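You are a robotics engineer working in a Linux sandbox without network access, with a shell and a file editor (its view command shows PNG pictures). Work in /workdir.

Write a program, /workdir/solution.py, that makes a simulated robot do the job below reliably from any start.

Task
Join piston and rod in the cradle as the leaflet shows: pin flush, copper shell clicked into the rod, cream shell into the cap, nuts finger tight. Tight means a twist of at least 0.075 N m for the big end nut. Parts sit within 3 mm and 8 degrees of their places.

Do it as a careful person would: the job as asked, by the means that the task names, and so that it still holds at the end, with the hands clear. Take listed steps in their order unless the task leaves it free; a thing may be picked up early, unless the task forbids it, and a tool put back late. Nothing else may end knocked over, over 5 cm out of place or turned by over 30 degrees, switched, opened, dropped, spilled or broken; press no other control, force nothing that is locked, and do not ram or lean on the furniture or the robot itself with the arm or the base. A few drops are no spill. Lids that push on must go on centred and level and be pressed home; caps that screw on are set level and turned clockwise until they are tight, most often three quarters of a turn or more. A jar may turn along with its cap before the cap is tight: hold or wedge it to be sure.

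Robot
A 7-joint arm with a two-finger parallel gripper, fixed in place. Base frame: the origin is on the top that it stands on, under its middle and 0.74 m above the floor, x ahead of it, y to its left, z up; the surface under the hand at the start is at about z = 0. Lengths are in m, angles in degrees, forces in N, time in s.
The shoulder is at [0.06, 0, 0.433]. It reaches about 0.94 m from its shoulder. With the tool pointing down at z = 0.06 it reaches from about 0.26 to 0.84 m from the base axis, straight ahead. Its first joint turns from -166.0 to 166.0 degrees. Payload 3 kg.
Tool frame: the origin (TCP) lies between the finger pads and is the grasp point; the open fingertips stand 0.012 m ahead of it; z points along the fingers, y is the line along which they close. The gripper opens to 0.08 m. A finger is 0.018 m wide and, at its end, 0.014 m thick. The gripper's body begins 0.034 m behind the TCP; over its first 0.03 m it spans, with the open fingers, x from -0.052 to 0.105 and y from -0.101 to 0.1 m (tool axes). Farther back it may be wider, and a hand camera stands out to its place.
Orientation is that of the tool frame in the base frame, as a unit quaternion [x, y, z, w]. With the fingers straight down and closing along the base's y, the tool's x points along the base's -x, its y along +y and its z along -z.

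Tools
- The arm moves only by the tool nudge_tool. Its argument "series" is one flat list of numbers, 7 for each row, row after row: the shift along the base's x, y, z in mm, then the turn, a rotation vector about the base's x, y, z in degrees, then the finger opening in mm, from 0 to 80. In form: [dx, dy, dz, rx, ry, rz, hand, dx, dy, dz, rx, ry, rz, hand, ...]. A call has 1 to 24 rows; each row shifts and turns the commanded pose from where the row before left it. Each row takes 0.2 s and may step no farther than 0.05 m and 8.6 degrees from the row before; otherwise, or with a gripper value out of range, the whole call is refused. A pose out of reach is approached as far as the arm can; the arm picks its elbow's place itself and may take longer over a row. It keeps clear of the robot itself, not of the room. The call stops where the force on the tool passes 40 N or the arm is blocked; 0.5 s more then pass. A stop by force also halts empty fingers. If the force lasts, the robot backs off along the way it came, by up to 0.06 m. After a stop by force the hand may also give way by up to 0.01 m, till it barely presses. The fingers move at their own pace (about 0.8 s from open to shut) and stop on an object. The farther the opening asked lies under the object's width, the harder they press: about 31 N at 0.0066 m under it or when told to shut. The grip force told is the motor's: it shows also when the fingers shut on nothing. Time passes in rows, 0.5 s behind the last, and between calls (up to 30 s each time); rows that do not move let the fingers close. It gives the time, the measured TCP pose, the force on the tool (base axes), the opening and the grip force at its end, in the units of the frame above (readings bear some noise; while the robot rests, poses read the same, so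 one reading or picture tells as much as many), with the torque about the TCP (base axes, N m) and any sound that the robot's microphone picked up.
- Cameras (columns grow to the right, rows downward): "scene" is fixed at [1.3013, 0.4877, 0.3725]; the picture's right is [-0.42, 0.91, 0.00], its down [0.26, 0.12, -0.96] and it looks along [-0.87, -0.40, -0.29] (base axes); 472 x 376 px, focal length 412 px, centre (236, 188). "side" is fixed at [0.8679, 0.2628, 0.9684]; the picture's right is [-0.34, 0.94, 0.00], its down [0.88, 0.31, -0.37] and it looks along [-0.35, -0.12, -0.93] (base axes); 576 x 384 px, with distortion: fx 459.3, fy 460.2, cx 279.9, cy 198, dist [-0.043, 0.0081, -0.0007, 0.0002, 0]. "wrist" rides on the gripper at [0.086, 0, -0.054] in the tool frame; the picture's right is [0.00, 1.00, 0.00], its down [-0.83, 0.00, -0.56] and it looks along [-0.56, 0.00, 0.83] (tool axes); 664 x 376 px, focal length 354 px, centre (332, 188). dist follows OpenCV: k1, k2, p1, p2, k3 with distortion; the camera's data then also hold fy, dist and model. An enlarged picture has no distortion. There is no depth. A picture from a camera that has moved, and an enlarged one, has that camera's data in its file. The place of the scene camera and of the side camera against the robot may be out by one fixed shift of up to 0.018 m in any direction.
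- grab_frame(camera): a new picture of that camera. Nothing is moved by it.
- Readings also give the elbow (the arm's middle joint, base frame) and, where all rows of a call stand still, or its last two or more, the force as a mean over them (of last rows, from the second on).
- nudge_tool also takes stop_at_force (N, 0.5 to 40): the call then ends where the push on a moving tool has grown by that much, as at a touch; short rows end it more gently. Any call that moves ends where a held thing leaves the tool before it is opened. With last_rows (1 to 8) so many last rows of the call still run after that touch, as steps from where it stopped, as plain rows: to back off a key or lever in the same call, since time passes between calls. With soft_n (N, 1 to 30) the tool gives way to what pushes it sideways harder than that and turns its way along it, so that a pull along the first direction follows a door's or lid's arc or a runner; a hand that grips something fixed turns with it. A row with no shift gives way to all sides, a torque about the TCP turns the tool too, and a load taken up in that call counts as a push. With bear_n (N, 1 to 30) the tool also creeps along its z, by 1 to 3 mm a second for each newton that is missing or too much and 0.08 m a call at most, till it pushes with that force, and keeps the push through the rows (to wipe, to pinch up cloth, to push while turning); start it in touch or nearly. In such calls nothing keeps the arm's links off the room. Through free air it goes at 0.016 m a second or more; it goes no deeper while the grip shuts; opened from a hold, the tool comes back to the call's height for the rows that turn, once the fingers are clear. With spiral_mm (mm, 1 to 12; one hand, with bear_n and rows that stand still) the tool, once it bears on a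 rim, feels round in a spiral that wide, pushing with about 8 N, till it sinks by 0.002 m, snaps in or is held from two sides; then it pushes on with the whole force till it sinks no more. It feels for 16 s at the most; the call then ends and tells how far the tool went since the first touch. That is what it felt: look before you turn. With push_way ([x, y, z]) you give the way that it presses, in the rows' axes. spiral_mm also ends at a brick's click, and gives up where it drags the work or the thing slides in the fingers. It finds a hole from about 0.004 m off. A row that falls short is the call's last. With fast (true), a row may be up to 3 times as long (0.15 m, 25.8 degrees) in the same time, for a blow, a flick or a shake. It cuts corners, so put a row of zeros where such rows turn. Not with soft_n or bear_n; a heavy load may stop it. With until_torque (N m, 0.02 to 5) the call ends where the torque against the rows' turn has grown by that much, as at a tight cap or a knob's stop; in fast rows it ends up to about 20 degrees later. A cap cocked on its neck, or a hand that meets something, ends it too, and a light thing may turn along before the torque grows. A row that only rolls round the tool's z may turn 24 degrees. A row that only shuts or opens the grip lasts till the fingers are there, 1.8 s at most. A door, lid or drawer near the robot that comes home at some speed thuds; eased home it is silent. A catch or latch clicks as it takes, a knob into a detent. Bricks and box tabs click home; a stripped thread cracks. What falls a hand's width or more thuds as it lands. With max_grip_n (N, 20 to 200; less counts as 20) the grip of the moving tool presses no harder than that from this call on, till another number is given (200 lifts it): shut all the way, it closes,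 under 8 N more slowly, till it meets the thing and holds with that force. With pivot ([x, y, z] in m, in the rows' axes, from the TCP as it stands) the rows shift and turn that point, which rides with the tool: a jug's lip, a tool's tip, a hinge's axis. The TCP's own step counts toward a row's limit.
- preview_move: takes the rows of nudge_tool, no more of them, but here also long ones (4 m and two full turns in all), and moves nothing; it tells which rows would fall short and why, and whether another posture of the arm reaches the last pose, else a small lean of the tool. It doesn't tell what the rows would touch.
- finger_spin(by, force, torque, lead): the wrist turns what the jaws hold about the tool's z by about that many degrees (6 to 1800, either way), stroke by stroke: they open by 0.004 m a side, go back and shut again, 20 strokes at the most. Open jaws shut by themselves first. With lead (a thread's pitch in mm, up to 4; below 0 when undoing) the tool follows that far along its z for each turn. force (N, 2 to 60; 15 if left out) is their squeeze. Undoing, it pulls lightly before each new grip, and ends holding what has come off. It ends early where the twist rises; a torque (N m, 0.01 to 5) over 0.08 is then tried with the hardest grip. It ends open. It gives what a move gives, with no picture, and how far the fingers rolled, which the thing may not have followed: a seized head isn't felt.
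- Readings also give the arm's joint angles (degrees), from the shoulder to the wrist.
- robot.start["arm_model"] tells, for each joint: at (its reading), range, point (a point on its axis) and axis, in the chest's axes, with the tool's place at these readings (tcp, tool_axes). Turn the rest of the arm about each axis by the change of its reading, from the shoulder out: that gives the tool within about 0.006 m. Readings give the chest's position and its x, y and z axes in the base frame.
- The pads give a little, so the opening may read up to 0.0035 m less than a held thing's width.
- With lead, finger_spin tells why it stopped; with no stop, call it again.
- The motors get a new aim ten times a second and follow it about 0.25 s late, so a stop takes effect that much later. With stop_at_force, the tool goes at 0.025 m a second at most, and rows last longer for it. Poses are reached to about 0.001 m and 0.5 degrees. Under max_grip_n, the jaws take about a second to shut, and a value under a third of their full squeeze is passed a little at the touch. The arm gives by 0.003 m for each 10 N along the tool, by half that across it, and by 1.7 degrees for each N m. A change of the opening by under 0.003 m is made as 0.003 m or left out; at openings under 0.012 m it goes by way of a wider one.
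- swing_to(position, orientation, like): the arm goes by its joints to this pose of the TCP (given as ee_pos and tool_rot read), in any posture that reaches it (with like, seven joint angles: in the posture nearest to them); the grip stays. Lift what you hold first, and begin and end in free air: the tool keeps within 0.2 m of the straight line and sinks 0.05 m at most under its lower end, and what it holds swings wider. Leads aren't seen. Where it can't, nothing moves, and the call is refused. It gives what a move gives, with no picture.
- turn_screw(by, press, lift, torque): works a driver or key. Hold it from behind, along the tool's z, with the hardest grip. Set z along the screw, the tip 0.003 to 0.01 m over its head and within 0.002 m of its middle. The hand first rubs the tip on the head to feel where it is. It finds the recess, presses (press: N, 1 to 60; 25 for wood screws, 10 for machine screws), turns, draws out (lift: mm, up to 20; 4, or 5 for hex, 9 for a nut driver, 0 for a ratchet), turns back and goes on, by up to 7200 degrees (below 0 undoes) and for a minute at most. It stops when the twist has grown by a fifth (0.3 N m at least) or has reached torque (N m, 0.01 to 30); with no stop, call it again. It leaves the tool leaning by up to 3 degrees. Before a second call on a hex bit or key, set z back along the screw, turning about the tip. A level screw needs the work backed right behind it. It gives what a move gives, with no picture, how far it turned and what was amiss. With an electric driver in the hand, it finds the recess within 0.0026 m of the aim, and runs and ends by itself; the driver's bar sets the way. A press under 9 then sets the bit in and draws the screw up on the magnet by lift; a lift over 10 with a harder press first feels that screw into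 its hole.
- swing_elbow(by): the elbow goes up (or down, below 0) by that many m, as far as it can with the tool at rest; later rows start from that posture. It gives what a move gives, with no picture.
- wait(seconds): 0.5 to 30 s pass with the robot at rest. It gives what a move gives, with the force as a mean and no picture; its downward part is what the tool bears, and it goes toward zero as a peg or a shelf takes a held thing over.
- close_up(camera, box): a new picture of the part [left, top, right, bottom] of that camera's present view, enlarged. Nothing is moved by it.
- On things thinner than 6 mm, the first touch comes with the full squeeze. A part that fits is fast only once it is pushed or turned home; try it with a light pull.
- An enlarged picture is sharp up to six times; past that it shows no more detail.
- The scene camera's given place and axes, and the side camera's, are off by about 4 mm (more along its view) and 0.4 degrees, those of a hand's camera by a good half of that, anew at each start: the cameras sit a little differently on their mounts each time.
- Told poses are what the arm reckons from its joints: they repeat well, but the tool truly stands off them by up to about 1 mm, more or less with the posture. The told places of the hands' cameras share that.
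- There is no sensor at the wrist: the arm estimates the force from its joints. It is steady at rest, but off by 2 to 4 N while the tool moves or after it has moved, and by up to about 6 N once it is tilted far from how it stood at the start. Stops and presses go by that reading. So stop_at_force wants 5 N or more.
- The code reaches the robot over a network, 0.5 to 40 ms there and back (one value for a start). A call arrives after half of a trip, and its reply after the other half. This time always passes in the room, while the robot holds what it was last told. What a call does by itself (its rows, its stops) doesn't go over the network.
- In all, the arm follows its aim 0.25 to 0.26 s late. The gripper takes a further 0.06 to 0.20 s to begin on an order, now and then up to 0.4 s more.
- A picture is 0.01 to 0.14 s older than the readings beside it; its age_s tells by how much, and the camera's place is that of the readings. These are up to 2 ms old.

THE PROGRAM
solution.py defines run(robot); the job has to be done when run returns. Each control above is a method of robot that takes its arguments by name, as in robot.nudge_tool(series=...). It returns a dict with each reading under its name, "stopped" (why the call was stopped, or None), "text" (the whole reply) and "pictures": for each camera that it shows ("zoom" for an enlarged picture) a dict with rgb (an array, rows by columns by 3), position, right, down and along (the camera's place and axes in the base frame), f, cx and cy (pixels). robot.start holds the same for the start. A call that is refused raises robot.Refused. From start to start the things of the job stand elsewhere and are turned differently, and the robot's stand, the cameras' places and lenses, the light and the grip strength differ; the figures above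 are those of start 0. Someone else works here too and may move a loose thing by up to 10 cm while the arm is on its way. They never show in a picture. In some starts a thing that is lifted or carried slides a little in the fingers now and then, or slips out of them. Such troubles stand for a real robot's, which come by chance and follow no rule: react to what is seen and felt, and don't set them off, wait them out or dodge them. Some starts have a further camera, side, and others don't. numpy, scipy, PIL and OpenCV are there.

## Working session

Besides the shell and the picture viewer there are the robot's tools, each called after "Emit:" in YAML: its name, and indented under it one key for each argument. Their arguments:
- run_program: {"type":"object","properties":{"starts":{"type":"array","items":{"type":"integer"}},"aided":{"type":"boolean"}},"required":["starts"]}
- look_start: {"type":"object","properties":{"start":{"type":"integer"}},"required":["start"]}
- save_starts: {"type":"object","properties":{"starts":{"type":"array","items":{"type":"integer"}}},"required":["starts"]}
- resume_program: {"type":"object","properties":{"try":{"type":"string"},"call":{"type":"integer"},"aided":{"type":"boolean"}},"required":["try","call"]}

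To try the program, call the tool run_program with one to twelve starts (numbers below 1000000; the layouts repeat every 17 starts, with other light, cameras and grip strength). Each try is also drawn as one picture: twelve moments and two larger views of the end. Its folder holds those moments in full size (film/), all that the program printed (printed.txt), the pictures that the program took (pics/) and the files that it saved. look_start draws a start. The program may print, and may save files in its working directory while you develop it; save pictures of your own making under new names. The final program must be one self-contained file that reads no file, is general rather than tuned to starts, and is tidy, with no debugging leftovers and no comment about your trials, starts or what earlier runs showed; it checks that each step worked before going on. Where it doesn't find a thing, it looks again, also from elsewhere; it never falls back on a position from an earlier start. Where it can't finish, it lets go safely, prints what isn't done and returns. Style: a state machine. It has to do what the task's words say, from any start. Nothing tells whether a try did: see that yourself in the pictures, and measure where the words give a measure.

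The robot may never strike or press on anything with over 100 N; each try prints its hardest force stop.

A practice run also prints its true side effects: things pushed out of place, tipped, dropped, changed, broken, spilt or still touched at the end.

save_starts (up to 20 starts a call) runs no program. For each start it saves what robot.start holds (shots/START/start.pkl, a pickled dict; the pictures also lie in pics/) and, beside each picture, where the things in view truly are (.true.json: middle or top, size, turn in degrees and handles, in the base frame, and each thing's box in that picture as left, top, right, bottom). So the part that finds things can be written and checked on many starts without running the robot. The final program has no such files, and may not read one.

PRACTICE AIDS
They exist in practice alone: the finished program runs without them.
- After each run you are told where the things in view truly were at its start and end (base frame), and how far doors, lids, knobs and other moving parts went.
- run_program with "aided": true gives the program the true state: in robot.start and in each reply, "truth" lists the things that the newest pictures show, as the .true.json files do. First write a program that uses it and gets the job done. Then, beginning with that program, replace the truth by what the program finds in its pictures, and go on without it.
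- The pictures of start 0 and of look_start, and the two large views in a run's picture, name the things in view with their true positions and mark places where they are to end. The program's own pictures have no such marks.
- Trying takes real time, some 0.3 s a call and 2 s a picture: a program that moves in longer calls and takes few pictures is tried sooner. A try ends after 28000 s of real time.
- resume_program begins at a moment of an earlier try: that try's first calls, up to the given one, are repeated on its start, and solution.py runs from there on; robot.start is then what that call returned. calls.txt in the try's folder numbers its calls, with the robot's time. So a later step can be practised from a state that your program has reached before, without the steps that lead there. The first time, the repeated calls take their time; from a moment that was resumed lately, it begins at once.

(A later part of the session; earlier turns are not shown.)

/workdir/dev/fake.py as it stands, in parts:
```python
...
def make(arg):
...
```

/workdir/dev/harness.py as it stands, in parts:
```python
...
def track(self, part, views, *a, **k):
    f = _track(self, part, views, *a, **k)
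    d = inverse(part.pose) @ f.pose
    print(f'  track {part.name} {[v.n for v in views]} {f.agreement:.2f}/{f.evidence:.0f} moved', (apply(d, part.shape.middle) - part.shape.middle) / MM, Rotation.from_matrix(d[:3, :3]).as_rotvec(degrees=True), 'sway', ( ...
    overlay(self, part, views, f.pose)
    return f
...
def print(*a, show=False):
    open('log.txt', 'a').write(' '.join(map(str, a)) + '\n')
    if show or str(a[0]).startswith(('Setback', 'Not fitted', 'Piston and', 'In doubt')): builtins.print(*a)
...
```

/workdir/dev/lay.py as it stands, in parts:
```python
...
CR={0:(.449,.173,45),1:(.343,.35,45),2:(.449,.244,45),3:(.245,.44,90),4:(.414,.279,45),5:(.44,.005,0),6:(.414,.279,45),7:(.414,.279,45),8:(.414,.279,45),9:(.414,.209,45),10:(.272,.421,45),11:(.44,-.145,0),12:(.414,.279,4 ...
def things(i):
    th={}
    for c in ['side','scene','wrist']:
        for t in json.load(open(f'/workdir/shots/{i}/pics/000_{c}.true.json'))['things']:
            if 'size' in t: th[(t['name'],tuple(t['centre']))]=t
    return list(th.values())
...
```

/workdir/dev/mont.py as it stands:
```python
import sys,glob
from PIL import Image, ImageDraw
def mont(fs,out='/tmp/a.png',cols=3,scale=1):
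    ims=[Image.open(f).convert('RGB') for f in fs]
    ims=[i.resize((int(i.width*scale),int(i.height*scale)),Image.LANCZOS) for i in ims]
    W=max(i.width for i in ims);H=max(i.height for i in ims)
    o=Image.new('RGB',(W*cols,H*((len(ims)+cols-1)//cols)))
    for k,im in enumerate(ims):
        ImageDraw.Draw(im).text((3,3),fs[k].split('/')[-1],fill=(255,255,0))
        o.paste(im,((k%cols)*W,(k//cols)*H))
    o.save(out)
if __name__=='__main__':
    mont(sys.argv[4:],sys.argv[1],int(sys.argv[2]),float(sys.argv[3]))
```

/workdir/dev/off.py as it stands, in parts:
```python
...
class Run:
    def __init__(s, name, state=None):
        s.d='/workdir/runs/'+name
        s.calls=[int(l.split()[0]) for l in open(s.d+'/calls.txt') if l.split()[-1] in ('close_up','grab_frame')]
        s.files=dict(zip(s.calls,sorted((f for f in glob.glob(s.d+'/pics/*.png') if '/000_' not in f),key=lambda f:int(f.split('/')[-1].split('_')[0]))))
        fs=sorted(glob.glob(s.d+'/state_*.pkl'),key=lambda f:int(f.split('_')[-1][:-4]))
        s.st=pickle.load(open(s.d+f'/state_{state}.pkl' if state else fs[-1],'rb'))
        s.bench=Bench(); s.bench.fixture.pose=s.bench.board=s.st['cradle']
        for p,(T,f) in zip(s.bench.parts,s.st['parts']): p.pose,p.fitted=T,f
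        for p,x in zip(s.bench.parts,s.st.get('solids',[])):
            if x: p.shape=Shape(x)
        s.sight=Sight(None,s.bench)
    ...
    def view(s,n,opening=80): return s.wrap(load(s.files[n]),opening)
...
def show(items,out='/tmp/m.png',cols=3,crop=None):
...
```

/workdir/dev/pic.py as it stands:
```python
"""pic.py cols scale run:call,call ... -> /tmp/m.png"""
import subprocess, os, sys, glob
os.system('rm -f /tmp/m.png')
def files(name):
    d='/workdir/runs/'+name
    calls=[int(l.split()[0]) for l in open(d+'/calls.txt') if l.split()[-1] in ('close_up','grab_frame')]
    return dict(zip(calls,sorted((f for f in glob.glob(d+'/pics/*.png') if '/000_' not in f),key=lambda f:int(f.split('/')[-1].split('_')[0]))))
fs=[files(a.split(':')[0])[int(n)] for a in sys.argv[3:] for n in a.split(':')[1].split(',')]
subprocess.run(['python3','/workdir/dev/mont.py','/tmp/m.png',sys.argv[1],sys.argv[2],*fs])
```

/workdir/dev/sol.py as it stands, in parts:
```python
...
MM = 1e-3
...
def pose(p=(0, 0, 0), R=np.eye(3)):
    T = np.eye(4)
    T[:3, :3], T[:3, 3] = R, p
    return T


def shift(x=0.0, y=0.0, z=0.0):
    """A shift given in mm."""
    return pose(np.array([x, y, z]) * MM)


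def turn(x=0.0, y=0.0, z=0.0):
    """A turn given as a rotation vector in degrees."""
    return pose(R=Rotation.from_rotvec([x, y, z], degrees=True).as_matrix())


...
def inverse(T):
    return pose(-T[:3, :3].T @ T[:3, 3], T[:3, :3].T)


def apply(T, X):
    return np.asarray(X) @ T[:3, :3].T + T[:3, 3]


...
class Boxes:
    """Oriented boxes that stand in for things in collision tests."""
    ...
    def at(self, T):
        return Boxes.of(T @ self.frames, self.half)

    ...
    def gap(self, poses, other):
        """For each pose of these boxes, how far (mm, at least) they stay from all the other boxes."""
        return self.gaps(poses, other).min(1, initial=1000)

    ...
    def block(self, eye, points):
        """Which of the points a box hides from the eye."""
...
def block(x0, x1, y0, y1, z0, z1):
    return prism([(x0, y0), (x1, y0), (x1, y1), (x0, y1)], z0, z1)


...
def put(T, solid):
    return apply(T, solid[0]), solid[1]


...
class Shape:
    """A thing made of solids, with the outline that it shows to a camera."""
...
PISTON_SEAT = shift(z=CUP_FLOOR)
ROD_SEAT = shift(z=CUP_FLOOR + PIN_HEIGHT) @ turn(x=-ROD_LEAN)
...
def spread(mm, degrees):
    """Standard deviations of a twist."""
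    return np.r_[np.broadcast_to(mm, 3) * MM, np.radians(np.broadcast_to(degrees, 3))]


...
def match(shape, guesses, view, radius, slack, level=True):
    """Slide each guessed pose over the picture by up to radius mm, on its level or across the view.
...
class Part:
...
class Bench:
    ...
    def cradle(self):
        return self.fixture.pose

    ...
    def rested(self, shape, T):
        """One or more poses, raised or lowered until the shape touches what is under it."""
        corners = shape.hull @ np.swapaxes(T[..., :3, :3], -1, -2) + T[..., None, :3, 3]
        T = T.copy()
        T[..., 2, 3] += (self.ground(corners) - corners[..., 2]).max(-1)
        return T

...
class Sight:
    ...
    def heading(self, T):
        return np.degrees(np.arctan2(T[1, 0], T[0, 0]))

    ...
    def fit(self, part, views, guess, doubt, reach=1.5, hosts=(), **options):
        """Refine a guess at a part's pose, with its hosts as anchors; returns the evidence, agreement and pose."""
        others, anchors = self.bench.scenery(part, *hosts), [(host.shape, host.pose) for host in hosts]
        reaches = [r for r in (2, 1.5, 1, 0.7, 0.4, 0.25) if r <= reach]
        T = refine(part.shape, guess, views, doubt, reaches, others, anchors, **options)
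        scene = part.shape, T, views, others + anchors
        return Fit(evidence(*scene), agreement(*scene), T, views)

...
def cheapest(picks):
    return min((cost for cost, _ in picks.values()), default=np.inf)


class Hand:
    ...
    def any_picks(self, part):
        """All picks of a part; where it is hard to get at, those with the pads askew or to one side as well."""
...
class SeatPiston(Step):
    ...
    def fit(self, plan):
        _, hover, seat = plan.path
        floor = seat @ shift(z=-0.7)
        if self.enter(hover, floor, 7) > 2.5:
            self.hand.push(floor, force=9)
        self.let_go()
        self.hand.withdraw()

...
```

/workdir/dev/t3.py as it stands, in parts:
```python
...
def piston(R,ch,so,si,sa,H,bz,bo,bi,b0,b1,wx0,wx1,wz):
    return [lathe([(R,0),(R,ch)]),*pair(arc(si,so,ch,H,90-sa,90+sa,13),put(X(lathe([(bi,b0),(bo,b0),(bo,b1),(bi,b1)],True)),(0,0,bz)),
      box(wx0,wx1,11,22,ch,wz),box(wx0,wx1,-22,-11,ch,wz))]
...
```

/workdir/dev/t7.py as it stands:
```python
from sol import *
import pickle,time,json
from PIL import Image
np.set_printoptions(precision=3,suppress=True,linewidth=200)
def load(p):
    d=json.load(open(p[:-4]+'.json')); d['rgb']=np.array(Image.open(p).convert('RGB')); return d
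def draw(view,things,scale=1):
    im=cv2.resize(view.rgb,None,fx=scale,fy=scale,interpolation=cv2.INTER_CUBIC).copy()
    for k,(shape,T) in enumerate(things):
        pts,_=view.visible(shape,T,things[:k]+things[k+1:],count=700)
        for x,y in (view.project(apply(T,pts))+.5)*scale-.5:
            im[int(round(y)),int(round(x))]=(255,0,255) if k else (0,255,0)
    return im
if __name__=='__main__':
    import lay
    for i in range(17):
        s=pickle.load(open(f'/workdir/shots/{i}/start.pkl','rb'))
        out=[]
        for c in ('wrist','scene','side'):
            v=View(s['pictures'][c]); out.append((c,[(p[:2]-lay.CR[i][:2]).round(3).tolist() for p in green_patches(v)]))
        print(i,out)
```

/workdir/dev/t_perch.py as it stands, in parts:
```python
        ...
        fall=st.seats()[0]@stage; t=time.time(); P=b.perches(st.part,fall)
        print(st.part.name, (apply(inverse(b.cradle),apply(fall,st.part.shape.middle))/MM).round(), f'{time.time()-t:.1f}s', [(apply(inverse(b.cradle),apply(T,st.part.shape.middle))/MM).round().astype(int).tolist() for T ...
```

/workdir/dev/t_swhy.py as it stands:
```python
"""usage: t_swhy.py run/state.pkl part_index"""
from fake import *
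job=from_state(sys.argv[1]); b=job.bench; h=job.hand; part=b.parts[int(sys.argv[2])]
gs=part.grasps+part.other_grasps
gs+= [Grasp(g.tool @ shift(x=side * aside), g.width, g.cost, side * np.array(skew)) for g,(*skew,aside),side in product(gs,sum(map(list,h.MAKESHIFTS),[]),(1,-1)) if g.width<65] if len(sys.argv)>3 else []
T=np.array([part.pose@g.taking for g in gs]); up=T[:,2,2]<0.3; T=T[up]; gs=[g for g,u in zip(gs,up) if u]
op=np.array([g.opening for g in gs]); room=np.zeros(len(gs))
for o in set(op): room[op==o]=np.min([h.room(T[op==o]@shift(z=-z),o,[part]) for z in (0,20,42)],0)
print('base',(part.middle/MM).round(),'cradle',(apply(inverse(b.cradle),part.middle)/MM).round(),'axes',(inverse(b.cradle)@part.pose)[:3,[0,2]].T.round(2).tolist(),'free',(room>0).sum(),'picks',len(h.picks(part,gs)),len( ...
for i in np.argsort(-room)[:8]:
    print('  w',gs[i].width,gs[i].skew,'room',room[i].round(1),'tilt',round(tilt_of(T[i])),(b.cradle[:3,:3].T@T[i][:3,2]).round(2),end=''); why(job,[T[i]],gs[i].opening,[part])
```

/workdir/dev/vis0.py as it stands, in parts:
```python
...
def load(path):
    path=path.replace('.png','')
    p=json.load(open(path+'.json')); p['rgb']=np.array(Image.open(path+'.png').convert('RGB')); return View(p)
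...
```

```bash
cd /workdir; grep -h '#1196' runs/050_start12/log.txt; for f in runs/0{39,40,41,44,48,49,50}_*/log.txt; do grep -B2 -h "'by': 1080" $f | grep -v '^--' | grep -v 'nudge_tool' | sed -e 's/F \[.*o\([0-9]\)/o\1/' | cut -c1-190 | tr '\n' ' ' | sed -e 's/push/\npush/g' -e "s/finger_spin  {[^}]*}//g" ; done | grep -v '^$' | cut -c1-150 | sort -k4 -n | awk '{print}' | tail -100 | cut -c1-140 | sed -e 's/#[0-9]* *\[[^]]*\]//' | sort | uniq -c | sort -k5 -n | head -100
```

```text
 #1196 finger_spin  {'by': 1080.0, 'force': 20, 'lead': 1.25, 'torque': 0.15} [417.3 271.7 227.7] F [-1.1, -1.8, 0.1] T [0.0, -0.06, 0.3] o0.0/0.1  the grip shut on nothing ['heard: thud', 'fingers rolled: 150.0', 'strokes: 2', 'stopped: the grip shut on nothing']
      1 push second nut 0.82 0.1   o20.4/0.1   ['fingers rolled: 1070.0', 'strokes: 7']   track second nut [808] 0.82/160 m
      1 push second nut 0.88 0.2   o20.3/0.1   ['fingers rolled: 1040.0', 'strokes: 7']   track second nut [681] 0.87/178 m
      1 push second nut 0.95 0.2   o20.5/0.1   ['fingers rolled: 1080.0', 'strokes: 7'] 
      1 push first nut 0.97 0.2   o21.4/0.0   ['fingers rolled: 1080.0', 'strokes: 7']   track first nut [1435] 0.78/99 mo
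      1 push first nut 0.99 0.3   o20.3/0.1   ['fingers rolled: 1080.0', 'strokes: 8']   track first nut [616] 0.89/184 mov
      1 push first nut 1.06 0.2   o20.4/0.0   ['fingers rolled: 1020.0', 'strokes: 7']   track first nut [546] 0.72/128 mov
      1 push first nut 1.11 0.3   o20.5/0.0   ['fingers rolled: 1080.0', 'strokes: 7'] 
      1 push second nut 1.11 0.2   o21.4/0.0   ['fingers rolled: 1030.0', 'strokes: 7']   track second nut [1681] 0.84/163
      1 push second nut 1.11 0.4   o21.5/0.1   ['fingers rolled: 1050.0', 'strokes: 7'] 
      1 push first nut 1.12 0.2   o20.4/0.1   ['fingers rolled: 1050.0', 'strokes: 7'] 
      1 push first nut 1.13 0.1   o21.4/0.1   ['fingers rolled: 1080.0', 'strokes: 7'] 
      1 push first nut 1.14 0.1   o21.4/0.1   ['fingers rolled: 1020.0', 'strokes: 7'] 
      1 push second nut 1.14 0.3   o21.3/0.0   ['fingers rolled: 1080.0', 'strokes: 7']   track first nut [935] 0.80/106 m
      1 push first nut 1.16 0.2   o21.4/0.1   ['fingers rolled: 1030.0', 'strokes: 7'] 
      1 push first nut 1.16 0.2   o21.4/0.1   ['fingers rolled: 1080.0', 'strokes: 7']   track second nut [1104] 0.74/90 mo
      1 push first nut 1.17 0.2   o20.3/0.0   ['fingers rolled: 1030.0', 'strokes: 7'] 
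      1 push second nut 1.18 0.2   o21.4/0.0   ['fingers rolled: 1040.0', 'strokes: 7'] 
      1 push second nut 1.18 0.3   o20.6/0.1   ['fingers rolled: 1050.0', 'strokes: 7']   track second nut [706] 0.91/172 m
      1 push second nut 1.18 0.4   o20.5/0.1   ['fingers rolled: 1050.0', 'strokes: 7']   track second nut [689] 0.84/150 m
      1 push second nut 1.18 0.4   o21.5/0.1   ['fingers rolled: 1050.0', 'strokes: 7'] 
      1 push first nut 1.2 0.3   o20.5/0.1   ['fingers rolled: 1080.0', 'strokes: 7']   track first nut [950] 0.80/104 mov
      1 push second nut 1.24 0.2   o21.3/0.2   ['fingers rolled: 1050.0', 'strokes: 7'] 
      1 push first nut 1.25 0.2   o21.4/0.0   ['fingers rolled: 1080.0', 'strokes: 7']   track first nut [495] 0.86/171 mov
      1 push first nut 1.25 0.3   o20.4/0.1   ['fingers rolled: 1080.0', 'strokes: 7'] 
      1 push second nut 1.25 0.2   o21.3/0.1   ['fingers rolled: 1050.0', 'strokes: 7'] 
      1 push second nut 1.26 0.2   o20.6/0.1   ['fingers rolled: 1080.0', 'strokes: 7'] 
      1 push second nut 1.26 0.4   o20.4/0.0   ['fingers rolled: 1080.0', 'strokes: 7'] 
      1 push first nut 1.27 0.4   o21.3/0.1   ['fingers rolled: 1080.0', 'strokes: 7']   track second nut [681] 0.72/85 mov
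      1 push second nut 1.27 0.2   o21.3/0.1   ['fingers rolled: 1080.0', 'strokes: 7'] 
      1 push first nut 1.28 0.2   o21.3/0.1   ['fingers rolled: 1040.0', 'strokes: 7']   track second nut [674] 0.68/77 mov
      1 push second nut 1.28 0.2   o20.4/0.1   ['fingers rolled: 1060.0', 'strokes: 7'] 
      1 push second nut 1.3 0.2   o20.1/0.0   ['fingers rolled: 1060.0', 'strokes: 7'] 
      1 push second nut 1.3 0.2   o20.6/0.0   ['fingers rolled: 1060.0', 'strokes: 7'] 
      1 push first nut 1.31 0.3   o21.4/0.1   ['fingers rolled: 1050.0', 'strokes: 7'] 
      1 push second nut 1.32 0.4   o20.3/0.0   ['fingers rolled: 1040.0', 'strokes: 7']   track second nut [933] 0.80/153 m
      1 push first nut 1.33 0.5   o21.3/0.2   ['fingers rolled: 1050.0', 'strokes: 7']   track first nut [1517] 0.77/96 mov
      1 push first nut 1.34 0.3   o20.3/0.2   ['fingers rolled: 1080.0', 'strokes: 7']   track first nut [1592] 0.82/160 m
      1 push first nut 1.35 0.2   o20.3/0.0   ['fingers rolled: 1040.0', 'strokes: 7'] 
      1 push second nut 1.36 0.3   o20.4/0.1   ['fingers rolled: 1080.0', 'strokes: 7'] 
      1 push second nut 1.37 0.3   o20.4/0.0   ['fingers rolled: 1080.0', 'strokes: 7']   track first nut [818] 0.77/98 mov
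      1 push first nut 1.4 0.2   o20.2/0.1   ['fingers rolled: 1040.0', 'strokes: 7']   track first nut [1100] 0.82/159 mo
      1 push first nut 1.4 0.3   o21.5/0.1   ['fingers rolled: 1040.0', 'strokes: 7']   track second nut [624] 0.76/95 move
      1 push second nut 1.4 0.3   o20.4/0.1   ['fingers rolled: 1010.0', 'strokes: 7'] 
      1 push first nut 1.41 0.2   o20.4/0.1   ['fingers rolled: 1080.0', 'strokes: 7'] 
      1 push first nut 1.44 0.1   o21.3/0.1   ['fingers rolled: 1030.0', 'strokes: 7'] 
      1 push first nut 1.44 0.4   o21.5/0.0   ['fingers rolled: 1050.0', 'strokes: 7'] 
      1 push first nut 1.44 0.5   o21.3/0.0   ['fingers rolled: 1080.0', 'strokes: 7']   track first nut [702] 0.79/149 mov
      1 push second nut 1.46 0.1   o21.4/0.0   ['fingers rolled: 1050.0', 'strokes: 7']   track second nut [621] 0.85/155 m
      1 push second nut 1.47 0.2   o21.4/0.0   ['fingers rolled: 1080.0', 'strokes: 7'] 
      1 push first nut 1.49 0.3   o21.3/0.0   ['fingers rolled: 1030.0', 'strokes: 7']   track second nut [866] 0.72/88 mov
      1 push second nut 1.49 0.1   o21.3/0.0   ['fingers rolled: 1030.0', 'strokes: 7']   track first nut [694] 0.81/109 mo
      1 push first nut 1.51 0.4   o20.4/0.1   ['fingers rolled: 1040.0', 'strokes: 7']   track second nut [1207] 0.74/92 m
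      1 push first nut 1.53 0.3   o20.4/0.1   ['fingers rolled: 1080.0', 'strokes: 7'] 
      1 push first nut 1.55 0.3   o21.3/0.1   ['fingers rolled: 1080.0', 'strokes: 7'] 
      1 push first nut 1.57 0.2   o20.3/0.1   ['fingers rolled: 1030.0', 'strokes: 7']   track first nut [871] 0.86/170 mov
      1 push first nut 1.57 0.3   o20.4/0.2   ['fingers rolled: 1080.0', 'strokes: 7']   track second nut [1290] 0.76/95 m
      1 push second nut 1.6 0.2   o20.3/0.1   ['fingers rolled: 1040.0', 'strokes: 7']   track second nut [1079] 0.83/161 
      1 push second nut 1.62 0.4   o20.3/0.1   ['fingers rolled: 1080.0', 'strokes: 7']   track second nut [1696] 0.85/171
      1 push second nut 1.65 0.4   o0.0/0.1  the grip shut on nothing ['heard: thud', 'fingers rolled: 150.0', 'strokes: 2
      1 push second nut 1.67 0.1   o20.3/0.0   ['fingers rolled: 1010.0', 'strokes: 7']   track second nut [1698] 0.77/145
      1 push first nut 1.7 0.2   o20.3/0.0   ['fingers rolled: 1080.0', 'strokes: 7']   track second nut [1355] 0.71/83 mo
      1 push first nut 1.72 0.3   o20.4/0.1   ['fingers rolled: 1050.0', 'strokes: 7']   track first nut [931] 0.80/137 mov
      1 push second nut 1.72 0.3   o21.3/0.1   ['fingers rolled: 1080.0', 'strokes: 7']   track second nut [682] 0.85/170 m
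      1 push first nut 1.73 0.3   o21.4/0.0   ['fingers rolled: 1030.0', 'strokes: 7'] 
      1 push first nut 1.77 0.2   o20.4/0.0   ['fingers rolled: 1080.0', 'strokes: 7']   track second nut [890] 0.72/85 mov
      1 push first nut 1.79 0.3   o21.5/0.0   ['fingers rolled: 1050.0', 'strokes: 7']   track first nut [588] 0.86/158 mov
      1 push second nut 1.86 0.2   o21.2/0.2   ['fingers rolled: 1080.0', 'strokes: 7']   track second nut [1396] 0.82/161
      1 push first nut 1.9 0.3   o20.4/0.1   ['fingers rolled: 1080.0', 'strokes: 7']   track first nut [768] 0.86/171 move
      1 push second nut 1.93 0.3   o21.4/0.0   ['fingers rolled: 1080.0', 'strokes: 7']   track second nut [873] 0.90/185 m
      1 push first nut 2.11 0.1   o21.3/0.0   ['fingers rolled: 1060.0', 'strokes: 7']   track first nut [703] 0.87/176 mov
      1 push second nut 2.57 0.2   o20.6/0.0   ['fingers rolled: 1080.0', 'strokes: 7'] 
      1 push second nut 2.62 0.4   o20.4/0.1   ['fingers rolled: 1010.0', 'strokes: 7']   track first nut [539] 0.81/105 m
      1 push second nut 2.7 0.3   o20.4/0.0   ['fingers rolled: 1080.0', 'strokes: 7']   track second nut [977] 0.84/165 mo
```

```bash
cd /workdir; python3 dev/pic.py 3 0.6 050_start12:1190,1193,1200 050_start9:885,889,892; cat dev/lay.py | head -40; python3 - <<'E'
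import sys,json,glob,numpy as np; sys.path.insert(0,'/workdir/dev')
import lay
for i in range(17):
    x,y,a=lay.CR[i]; c,s=np.cos(np.radians(a)),np.sin(np.radians(a))
    for t in lay.things(i):
        if 'leaflet' in t['name']:
            d=np.array(t['centre'][:2])-[x,y]; print(i,np.round([1000*(c*d[0]+s*d[1]),1000*(-s*d[0]+c*d[1]),1000*t['centre'][2]]),t['yaw']-a,t.get('size'))
E
```

```text
import pickle,json,numpy as np
CR={0:(.449,.173,45),1:(.343,.35,45),2:(.449,.244,45),3:(.245,.44,90),4:(.414,.279,45),5:(.44,.005,0),6:(.414,.279,45),7:(.414,.279,45),8:(.414,.279,45),9:(.414,.209,45),10:(.272,.421,45),11:(.44,-.145,0),12:(.414,.279,45),13:(.345,.44,90),14:(.379,.315,45),15:(.272,.35,45),16:(.343,.279,45)}
def things(i):
    th={}
    for c in ['side','scene','wrist']:
        for t in json.load(open(f'/workdir/shots/{i}/pics/000_{c}.true.json'))['things']:
            if 'size' in t: th[(t['name'],tuple(t['centre']))]=t
    return list(th.values())
if __name__=='__main__':
  for i in range(17):
    x,y,a=CR[i]; c,s=np.cos(np.radians(a)),np.sin(np.radians(a))
    f=lambda p:(round((c*(p[0]-x)+s*(p[1]-y))*1000),round((-s*(p[0]-x)+c*(p[1]-y))*1000))
    out=[]
    for t in things(i):
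        n={'slipper piston':'P','forged rod':'R','big end cap':'Cap','copper rod shell':'Cu','cream cap shell':'Cr','big end nut':'N'}.get(t['name'])
        if n: out.append(f"{n}{f(t['centre'])}z{round(t['centre'][2]*1000)}y{round((t['yaw']-a+90)%180-90)}"+(f"T{t['tilt']}" if t['tilt'] and n!='R' else ''))
    print(i,'base',f((0,0)),' '.join(out).replace(', ',','))
1 [ 82. 296. 133.] 11.0 [0.42, 0.193, 0.265]
2 [-58. 324. 133.] -7.0 [0.42, 0.193, 0.265]
5 [-93. 313. 133.] -7.0 [0.42, 0.193, 0.265]
7 [ 69. 313. 133.] 7.0 [0.42, 0.193, 0.265]
8 [-11. 320. 133.] 5.0 [0.42, 0.193, 0.265]
10 [-56. 306. 133.] -12.0 [0.42, 0.193, 0.265]
11 [  6. 272. 133.] -5.0 [0.42, 0.193, 0.265]
```

View /tmp/m.png

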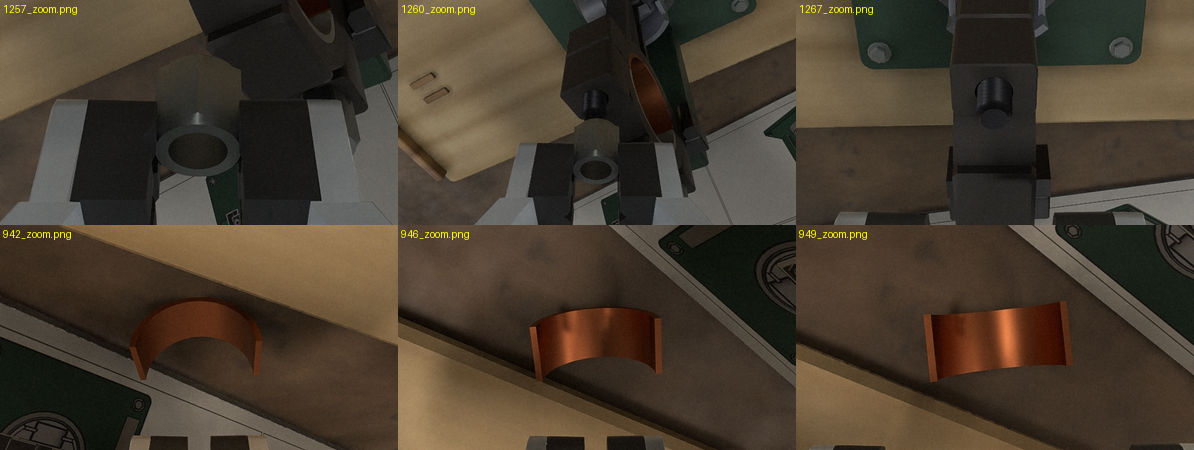

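```bash
cd /workdir; grep -h '^spin 1080' runs/0{39,40,41,44,48,49,50}_*/log.txt | python3 -c "
import sys,re,numpy as np
a=np.array([re.findall(r'\[([^\]]*)\]',l)[0].split() for l in sys.stdin],float); d=np.hypot(a[:,0],a[:,1]); print(len(d),np.sort(d).round(1)[-12:],np.median(d))"
cd dev; python3 t_swhy.py 050_start9/state_876.pkl 4 | cut -c1-260; cat > t_leaf.py <<'E'
from fake import *
import sol
L0=sol.LEAFLET
rng=np.random.default_rng(int(sys.argv[1])); res=Counter()
for n in range(int(sys.argv[2])):
    i=int(rng.integers(17)); job=make(str(i)); b=job.bench
    b.piston.pose=b.cradle@PISTON_SEAT; b.rod.pose=b.cradle@ROD_SEAT
    part=[b.pin,b.copper,b.cap,b.nuts[0]][n%4]
    while True:
        cx,cy,yaw=rng.uniform(-95,95),rng.uniform(272,325),rng.uniform(-12,12)
        true=Boxes([[-210,210,0,330,-150,0]]).at(shift(cx,cy)@turn(z=yaw)@shift(y=-96.5)@turn(x=54))
        R=(turn(z=rng.uniform(0,360))@part.rests[rng.integers(len(part.rests))])[:3,:3]
        mid=apply(b.board,np.array([rng.uniform(-220,220),rng.uniform(135,225),0])*MM)
        T=b.rested(part.shape,pose(mid,R)@pose(-part.shape.middle)); c=apply(inverse(b.board)@T,part.shape.hull)/MM
        if c[:,1].min()>131 and part.shape.boxes.gap(T,true.at(b.board))[0]>0 and cy-96.5-210*abs(np.sin(np.radians(yaw)))>152: break
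    part.pose=T; out=[]
    for name,L in [('now',L0),('behind',L0.at(shift(y=np.clip(c[:,1].max()-152,0,60)))),('true',true)]:
        sol.LEAFLET=L; k=cheapest(job.hand.any_picks(part)); out.append(k); res[part.name,name]+=k<np.inf; res[part.name,name+' good']+=k<4
    sol.LEAFLET=L0; res[part.name,'n']+=1
for p in ('pin','copper shell','cap','first nut'): print(p,{k[1]:int(v) for k,v in res.items() if k[0]==p})
E
(timeout 550 python3 t_leaf.py 1 60 > /tmp/l1.txt & timeout 550 python3 t_leaf.py 2 60 > /tmp/l2.txt; wait); cat /tmp/l1.txt /tmp/l2.txt
```

```text
98 [1.7 1.7 1.7 1.8 1.8 1.8 1.9 1.9 2.  2.2 2.2 2.7] 0.8545787952293988
base [401. 416.  11.] cradle [138. 155.  11.] axes [[-0.49, 0.87, 0.0], [0.0, 0.0, 1.0]] free 0 picks 0 1
  w 43 (0, 0, 0) room -0.5 tilt 30 [-0.24  0.44 -0.87]    [('hand', 'leaflet', 1.5), ('fingers', 'leaflet', -8.8)] [ 43.  50.   1. 107.  37.  45.  29.] [0.09]
  w 43 (0, 0, 0) room -0.5 tilt -30 [-0.24  0.44 -0.87]    [('hand', 'leaflet', 1.5), ('fingers', 'leaflet', -8.8)] [  41.   50.    3.  107.   34.   44. -150.] [0.11]
  w 43 (0, 0, 0) room -0.8 tilt -24 [-0.2   0.35 -0.91]    [('hand', 'leaflet', 1.2), ('fingers', 'leaflet', -6.1)] [  45.   48.    1.  111.   34.   38. -148.] [0.11]
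  w 43 (0, 0, 0) room -0.8 tilt 24 [-0.2   0.35 -0.91]    [('hand', 'leaflet', 1.2), ('fingers', 'leaflet', -6.1)] [ 46.  48.   0. 111.  35.  38.  31.] [0.1]
  w 43 (0, 0, 0) room -1.7 tilt 42 [-0.33  0.58 -0.74]    [('hand', 'leaflet', 0.3), ('fingers', 'leaflet', -14.9)] [39. 56.  2. 99. 39. 58. 26.] [0.08]
  w 43 (0, 0, 0) room -1.7 tilt 36 [-0.29  0.51 -0.81]    [('hand', 'leaflet', 0.3), ('fingers', 'leaflet', -12.7)] [ 41.  53.   2. 103.  38.  51.  27.] [0.08]
  w 43 (0, 0, 0) room -2.0 tilt 48 [-0.36  0.65 -0.67]    [('hand', 'board', 0.0), ('hand', 'bolts', 1.4), ('fingers', 'leaflet', -11.6)] [37. 58.  2. 95. 40. 65. 25.] [0.09]
  w 43 (0, 0, 0) room -4.0 tilt 48 [-0.36  0.65 -0.67]    [('hand', 'board', -2.0), ('hand', 'bolts', -0.6), ('fingers', 'leaflet', -14.4)] [38. 59.  2. 95. 40. 65. 25.] [0.09]
pin {'now': 7, 'now good': 6, 'behind': 14, 'behind good': 12, 'true': 15, 'true good': 12, 'n': 15}
copper shell {'now': 3, 'now good': 2, 'behind': 14, 'behind good': 10, 'true': 15, 'true good': 14, 'n': 15}
cap {'now': 0, 'now good': 0, 'behind': 11, 'behind good': 9, 'true': 14, 'true good': 13, 'n': 15}
first nut {'now': 0, 'now good': 0, 'behind': 8, 'behind good': 5, 'true': 15, 'true good': 13, 'n': 15}
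pin {'now': 7, 'now good': 6, 'behind': 12, 'behind good': 12, 'true': 15, 'true good': 15, 'n': 15}
copper shell {'now': 0, 'now good': 0, 'behind': 12, 'behind good': 8, 'true': 13, 'true good': 11, 'n': 15}
cap {'now': 2, 'now good': 1, 'behind': 12, 'behind good': 11, 'true': 14, 'true good': 14, 'n': 15}
first nut {'now': 2, 'now good': 0, 'behind': 10, 'behind good': 6, 'true': 12, 'true good': 11, 'n': 15}
```

```bash
cd /workdir; python3 dev/mont.py /tmp/m.png 3 0.9 shots/1/pics/000_scene.png shots/2/pics/000_scene.png shots/11/pics/000_scene.png shots/5/pics/000_side.png shots/10/pics/000_side.png shots/7/pics/000_side.png; python3 - <<'E'
import json
for t in json.load(open('/workdir/shots/1/pics/000_scene.true.json'))['things']:
    if 'leaflet' in t['name']: print(t)
E
```

```text
{'name': 'piston leaflet', 'centre': [0.192, 0.617, 0.133], 'size': [0.42, 0.193, 0.265], 'yaw': 56.0, 'tilt': 0, 'foot_top_z': [0.0, 0.265], 'box': [274, 76, 472, 236]}
```

View /tmp/m.png

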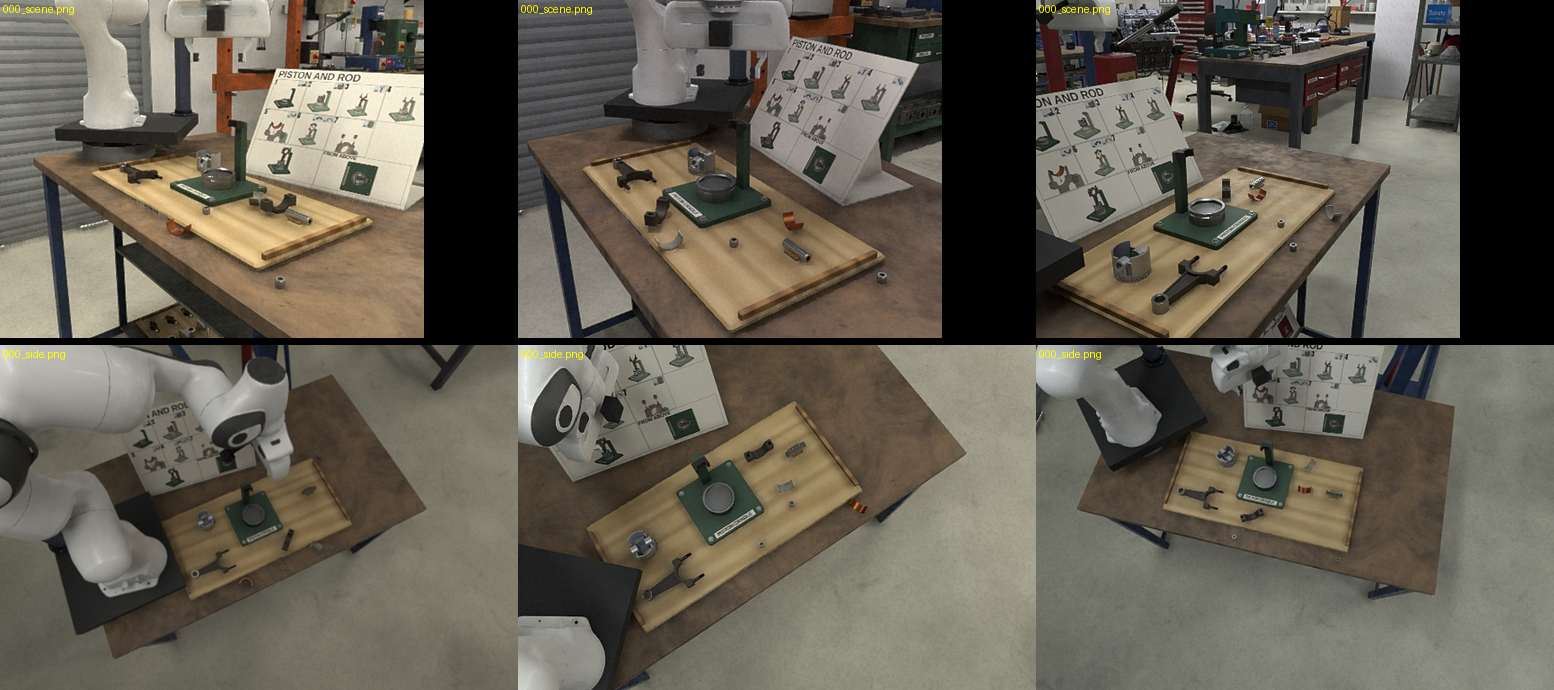

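```bash
cd /workdir/dev; cat > t_sheet.py <<'E'
from off import *
import lay, os
SHEET = Shape([put(turn(x=54), block(-210, 210, 0, 327, -1, 0))])
TRUE={1:(82,296,11),2:(-58,324,-7),5:(-93,313,-7),7:(69,313,7),8:(-11,320,5),10:(-56,306,-12),11:(6,272,-5)}
items=[]
for d in sorted(glob.glob('/workdir/runs/0[45][0-9]_*/log.txt')):
    name=d.split('/')[-2]; L=int(name.split('start')[1])%17
    if name[:3] not in sys.argv[1:]: continue
    st=min(int(s.split('_')[-1][:-4]) for s in glob.glob(os.path.dirname(d)+'/state_*.pkl'))
    R=Run(name,st); B=R.bench
    whole=[n for n in R.calls if n<st and 'wrist' in R.files[n]]
    v=R.view(whole[-1]); t=time.time()
    g=[B.board@shift(x,y)@turn(z=a) for x,y,a in product(range(-120,121,20),range(160,251,15),range(-15,16,2))]
    part=Part('leaflet',SHEET,[],[],[],[])
    fits=[R.sight.fit(part,[v],T,spread([5,5,.01],[.01,.01,2]),2,sway=0) for T in match(SHEET,g,v,12,2)[:6]]
    f=max(fits,key=lambda f:f.evidence); T=inverse(B.board)@f.pose
    print(name,L,f'{f.agreement:.2f}/{f.evidence:.0f}',(apply(T,[0,.0965,0])/MM)[:2].round(),round(R.sight.heading(T),1),TRUE.get(L),f'{time.time()-t:.1f}s',flush=True)
    items.append((v,[(SHEET,f.pose)]))
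show(items[:6],cols=2)
E
python3 t_sheet.py 041 048 049 050
```

```text
041_start714 0 0.10/-5 [ 11. 255.] -10.8 None 0.3s
041_start716 2 0.00/-12 [-47. 251.] 3.0 (-58, 324, -7) 0.3s
041_start718 4 0.82/157 [ -8. 262.] 1.4 None 0.4s
041_start720 6 0.93/126 [-68. 283.] -0.0 None 0.4s
041_start721 7 0.98/155 [ 67. 321.] 6.7 (69, 313, 7) 0.4s
041_start724 10 0.14/-36 [ 86. 215.] -2.1 (-56, 306, -12) 0.3s
041_start727 13 0.15/-11 [ 87. 249.] 3.3 None 0.3s
041_start730 16 0.15/-2 [ 90. 252.] -11.0 None 0.3s
048_start0 0 0.17/-3 [-10. 253.] -9.1 None 0.3s
048_start11 11 0.88/41 [ 96. 271.] -4.5 (6, 272, -5) 0.4s
048_start13 13 0.95/45 [124. 262.] -0.6 None 0.3s
048_start14 14 0.20/2 [ 23. 254.] -8.9 None 0.3s
048_start15 15 0.75/42 [ 87. 310.] 5.4 None 0.4s
048_start16 16 0.12/-2 [ 79. 253.] -11.0 None 0.3s
048_start2 2 0.89/158 [-52. 331.] -6.5 (-58, 324, -7) 0.4s
048_start7 7 1.00/162 [ 65. 320.] 7.1 (69, 313, 7) 0.5s
049_start1 1 0.15/-0 [ 49. 253.] -8.9 (82, 296, 11) 0.3s
049_start10 10 0.08/-44 [117. 215.] -2.1 (-56, 306, -12) 0.4s
049_start3 3 0.93/78 [ 14. 234.] -0.0 None 0.4s
049_start4 4 0.13/-3 [ 25. 254.] -8.9 None 0.3s
049_start5 5 0.08/-10 [ 20. 252.] -7.0 (-93, 313, -7) 0.3s
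049_start6 6 0.17/-1 [ 63. 252.] -9.2 None 0.3s
049_start8 8 0.89/171 [ -3. 328.] 4.8 (-11, 320, 5) 0.4s
049_start9 9 0.00/-13 [ -8. 251.] 3.0 None 0.3s
050_start1 1 1.00/45 [ 69. 299.] 11.1 (82, 296, 11) 0.4s
050_start12 12 0.96/125 [  4. 305.] 8.4 None 0.4s
050_start13 13 0.94/45 [118. 272.] -0.4 None 0.4s
050_start16 16 0.13/-1 [ 49. 253.] -8.9 None 0.3s
050_start4 4 0.90/179 [ -6. 263.] 1.3 None 0.4s
050_start6 6 0.92/154 [-55. 278.] -2.6 None 0.4s
050_start8 8 0.87/162 [ -4. 330.] 4.8 (-11, 320, 5) 0.4s
050_start9 9 0.00/-13 [-49. 251.] 5.0 None 0.3s
```

View /tmp/m.png

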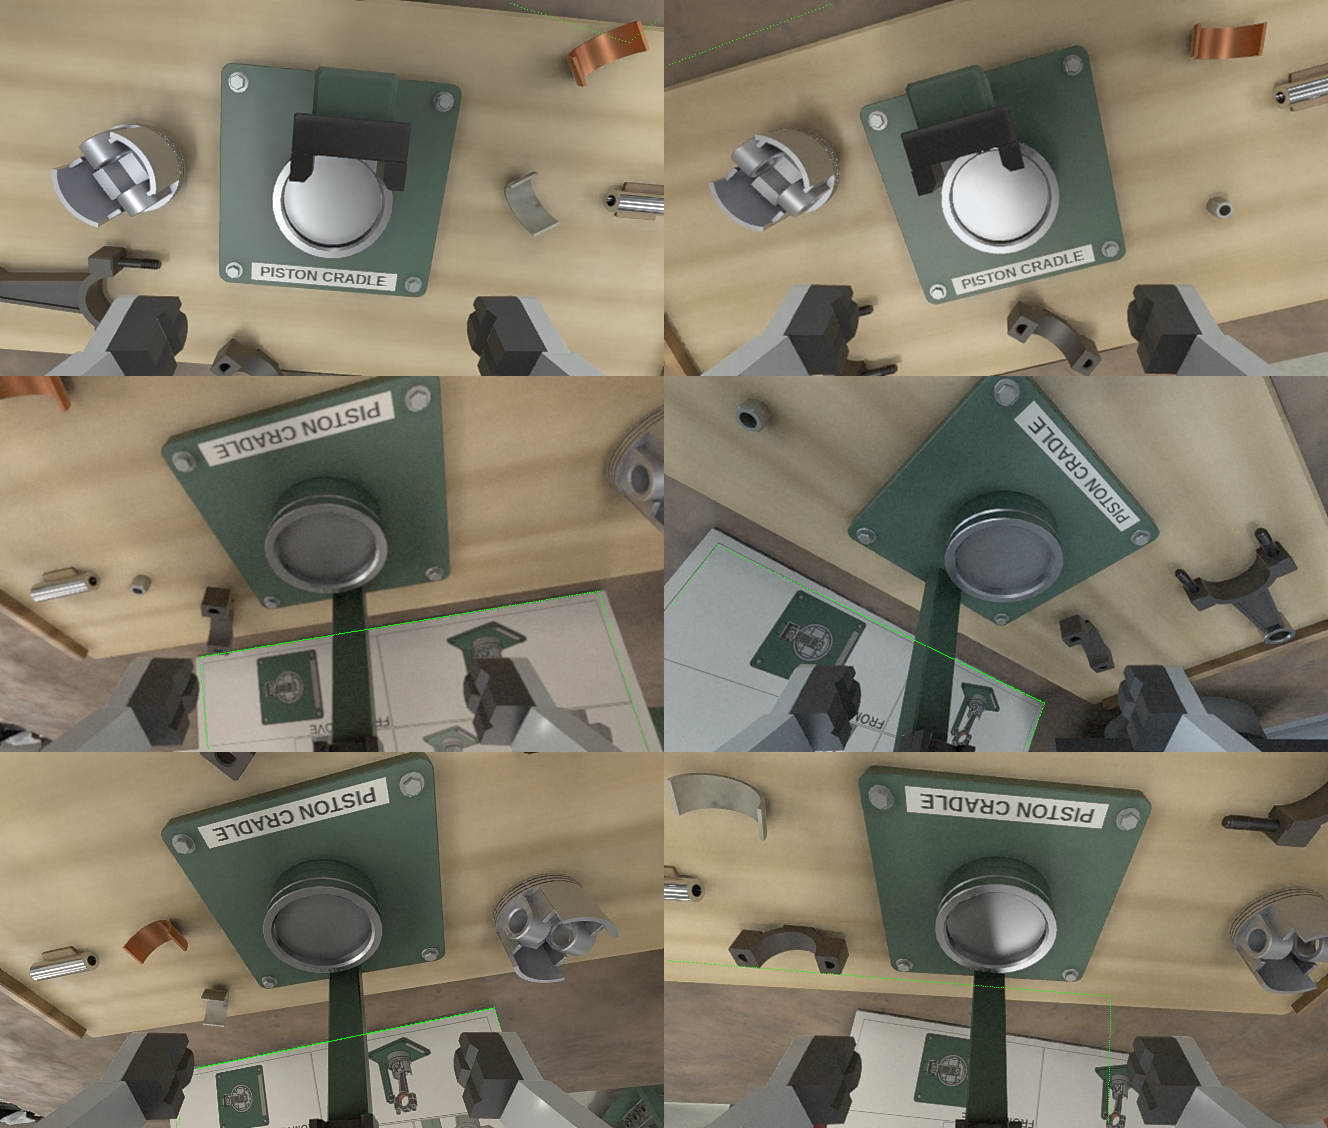

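```bash
cd /workdir && ls && wc -l src/*.py && cat build.sh && md5sum solution.py dev/final_045.py && grep -n "LEAFLET\|leaflet" src/*.py dev/harness.py dev/fake.py
```

```text
build.sh
dev
pics
runs
shots
solution.py
src
start0
   252 src/a_geometry.py
    85 src/b_models.py
   290 src/c_vision.py
   313 src/d_arm.py
   217 src/e_bench.py
   250 src/f_sight.py
   221 src/g_hand.py
   521 src/h_steps.py
   149 src/i_job.py
  2298 total
#!/bin/bash
cd /workdir
cat src/*.py "$@" > solution.py
cat src/*.py > dev/sol.py
5f79a59589f5a835727a9cb7b1219854  solution.py
05b58fa1f055d430440a4e44670f493b  dev/final_045.py
src/a_geometry.py:1:"""Join a piston and its connecting rod in the cradle, as the leaflet shows.
src/b_models.py:48:# The furniture of the job in the cradle's frame. The leaflet is allowed any place behind the board.
src/b_models.py:62:LEAFLET = Boxes([[-330, 330, 0, 330, -150, 0]]).at(shift(y=152) @ turn(x=54))
src/e_bench.py:132:        furniture = STAND + (RAILS + LEAFLET).at(self.board) + (FIXTURE + BOLTS).at(self.cradle)
src/h_steps.py:11:    """One step of the leaflet: where a part belongs, how it gets there and how that is checked."""
src/i_job.py:7:    PATIENCE = 12               # rounds that one step of the leaflet may take
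dev/harness.py:113:    obs = dict(table=TABLE.at(b.cradle), board=BOARD.at(b.cradle), stand=STAND, **{n: B.at(b.cradle) for n, B in dict(rails=RAILS, chocks=CHOCKS, fixture=FIXTURE, bolts=BOLTS, leaflet=LEAFLET).items()}, **{p.name: p.shape.boxes.at(p.pose) for p in b.known(*without)})
dev/fake.py:110:    obs = dict(table=TABLE.at(b.cradle), board=BOARD.at(b.cradle), stand=STAND, **{n: B.at(b.cradle) for n, B in dict(rails=RAILS, chocks=CHOCKS, fixture=FIXTURE, bolts=BOLTS, leaflet=LEAFLET).items()}, **{p.name: p.shape.boxes.at(p.pose) for p in b.known(*without)})
```

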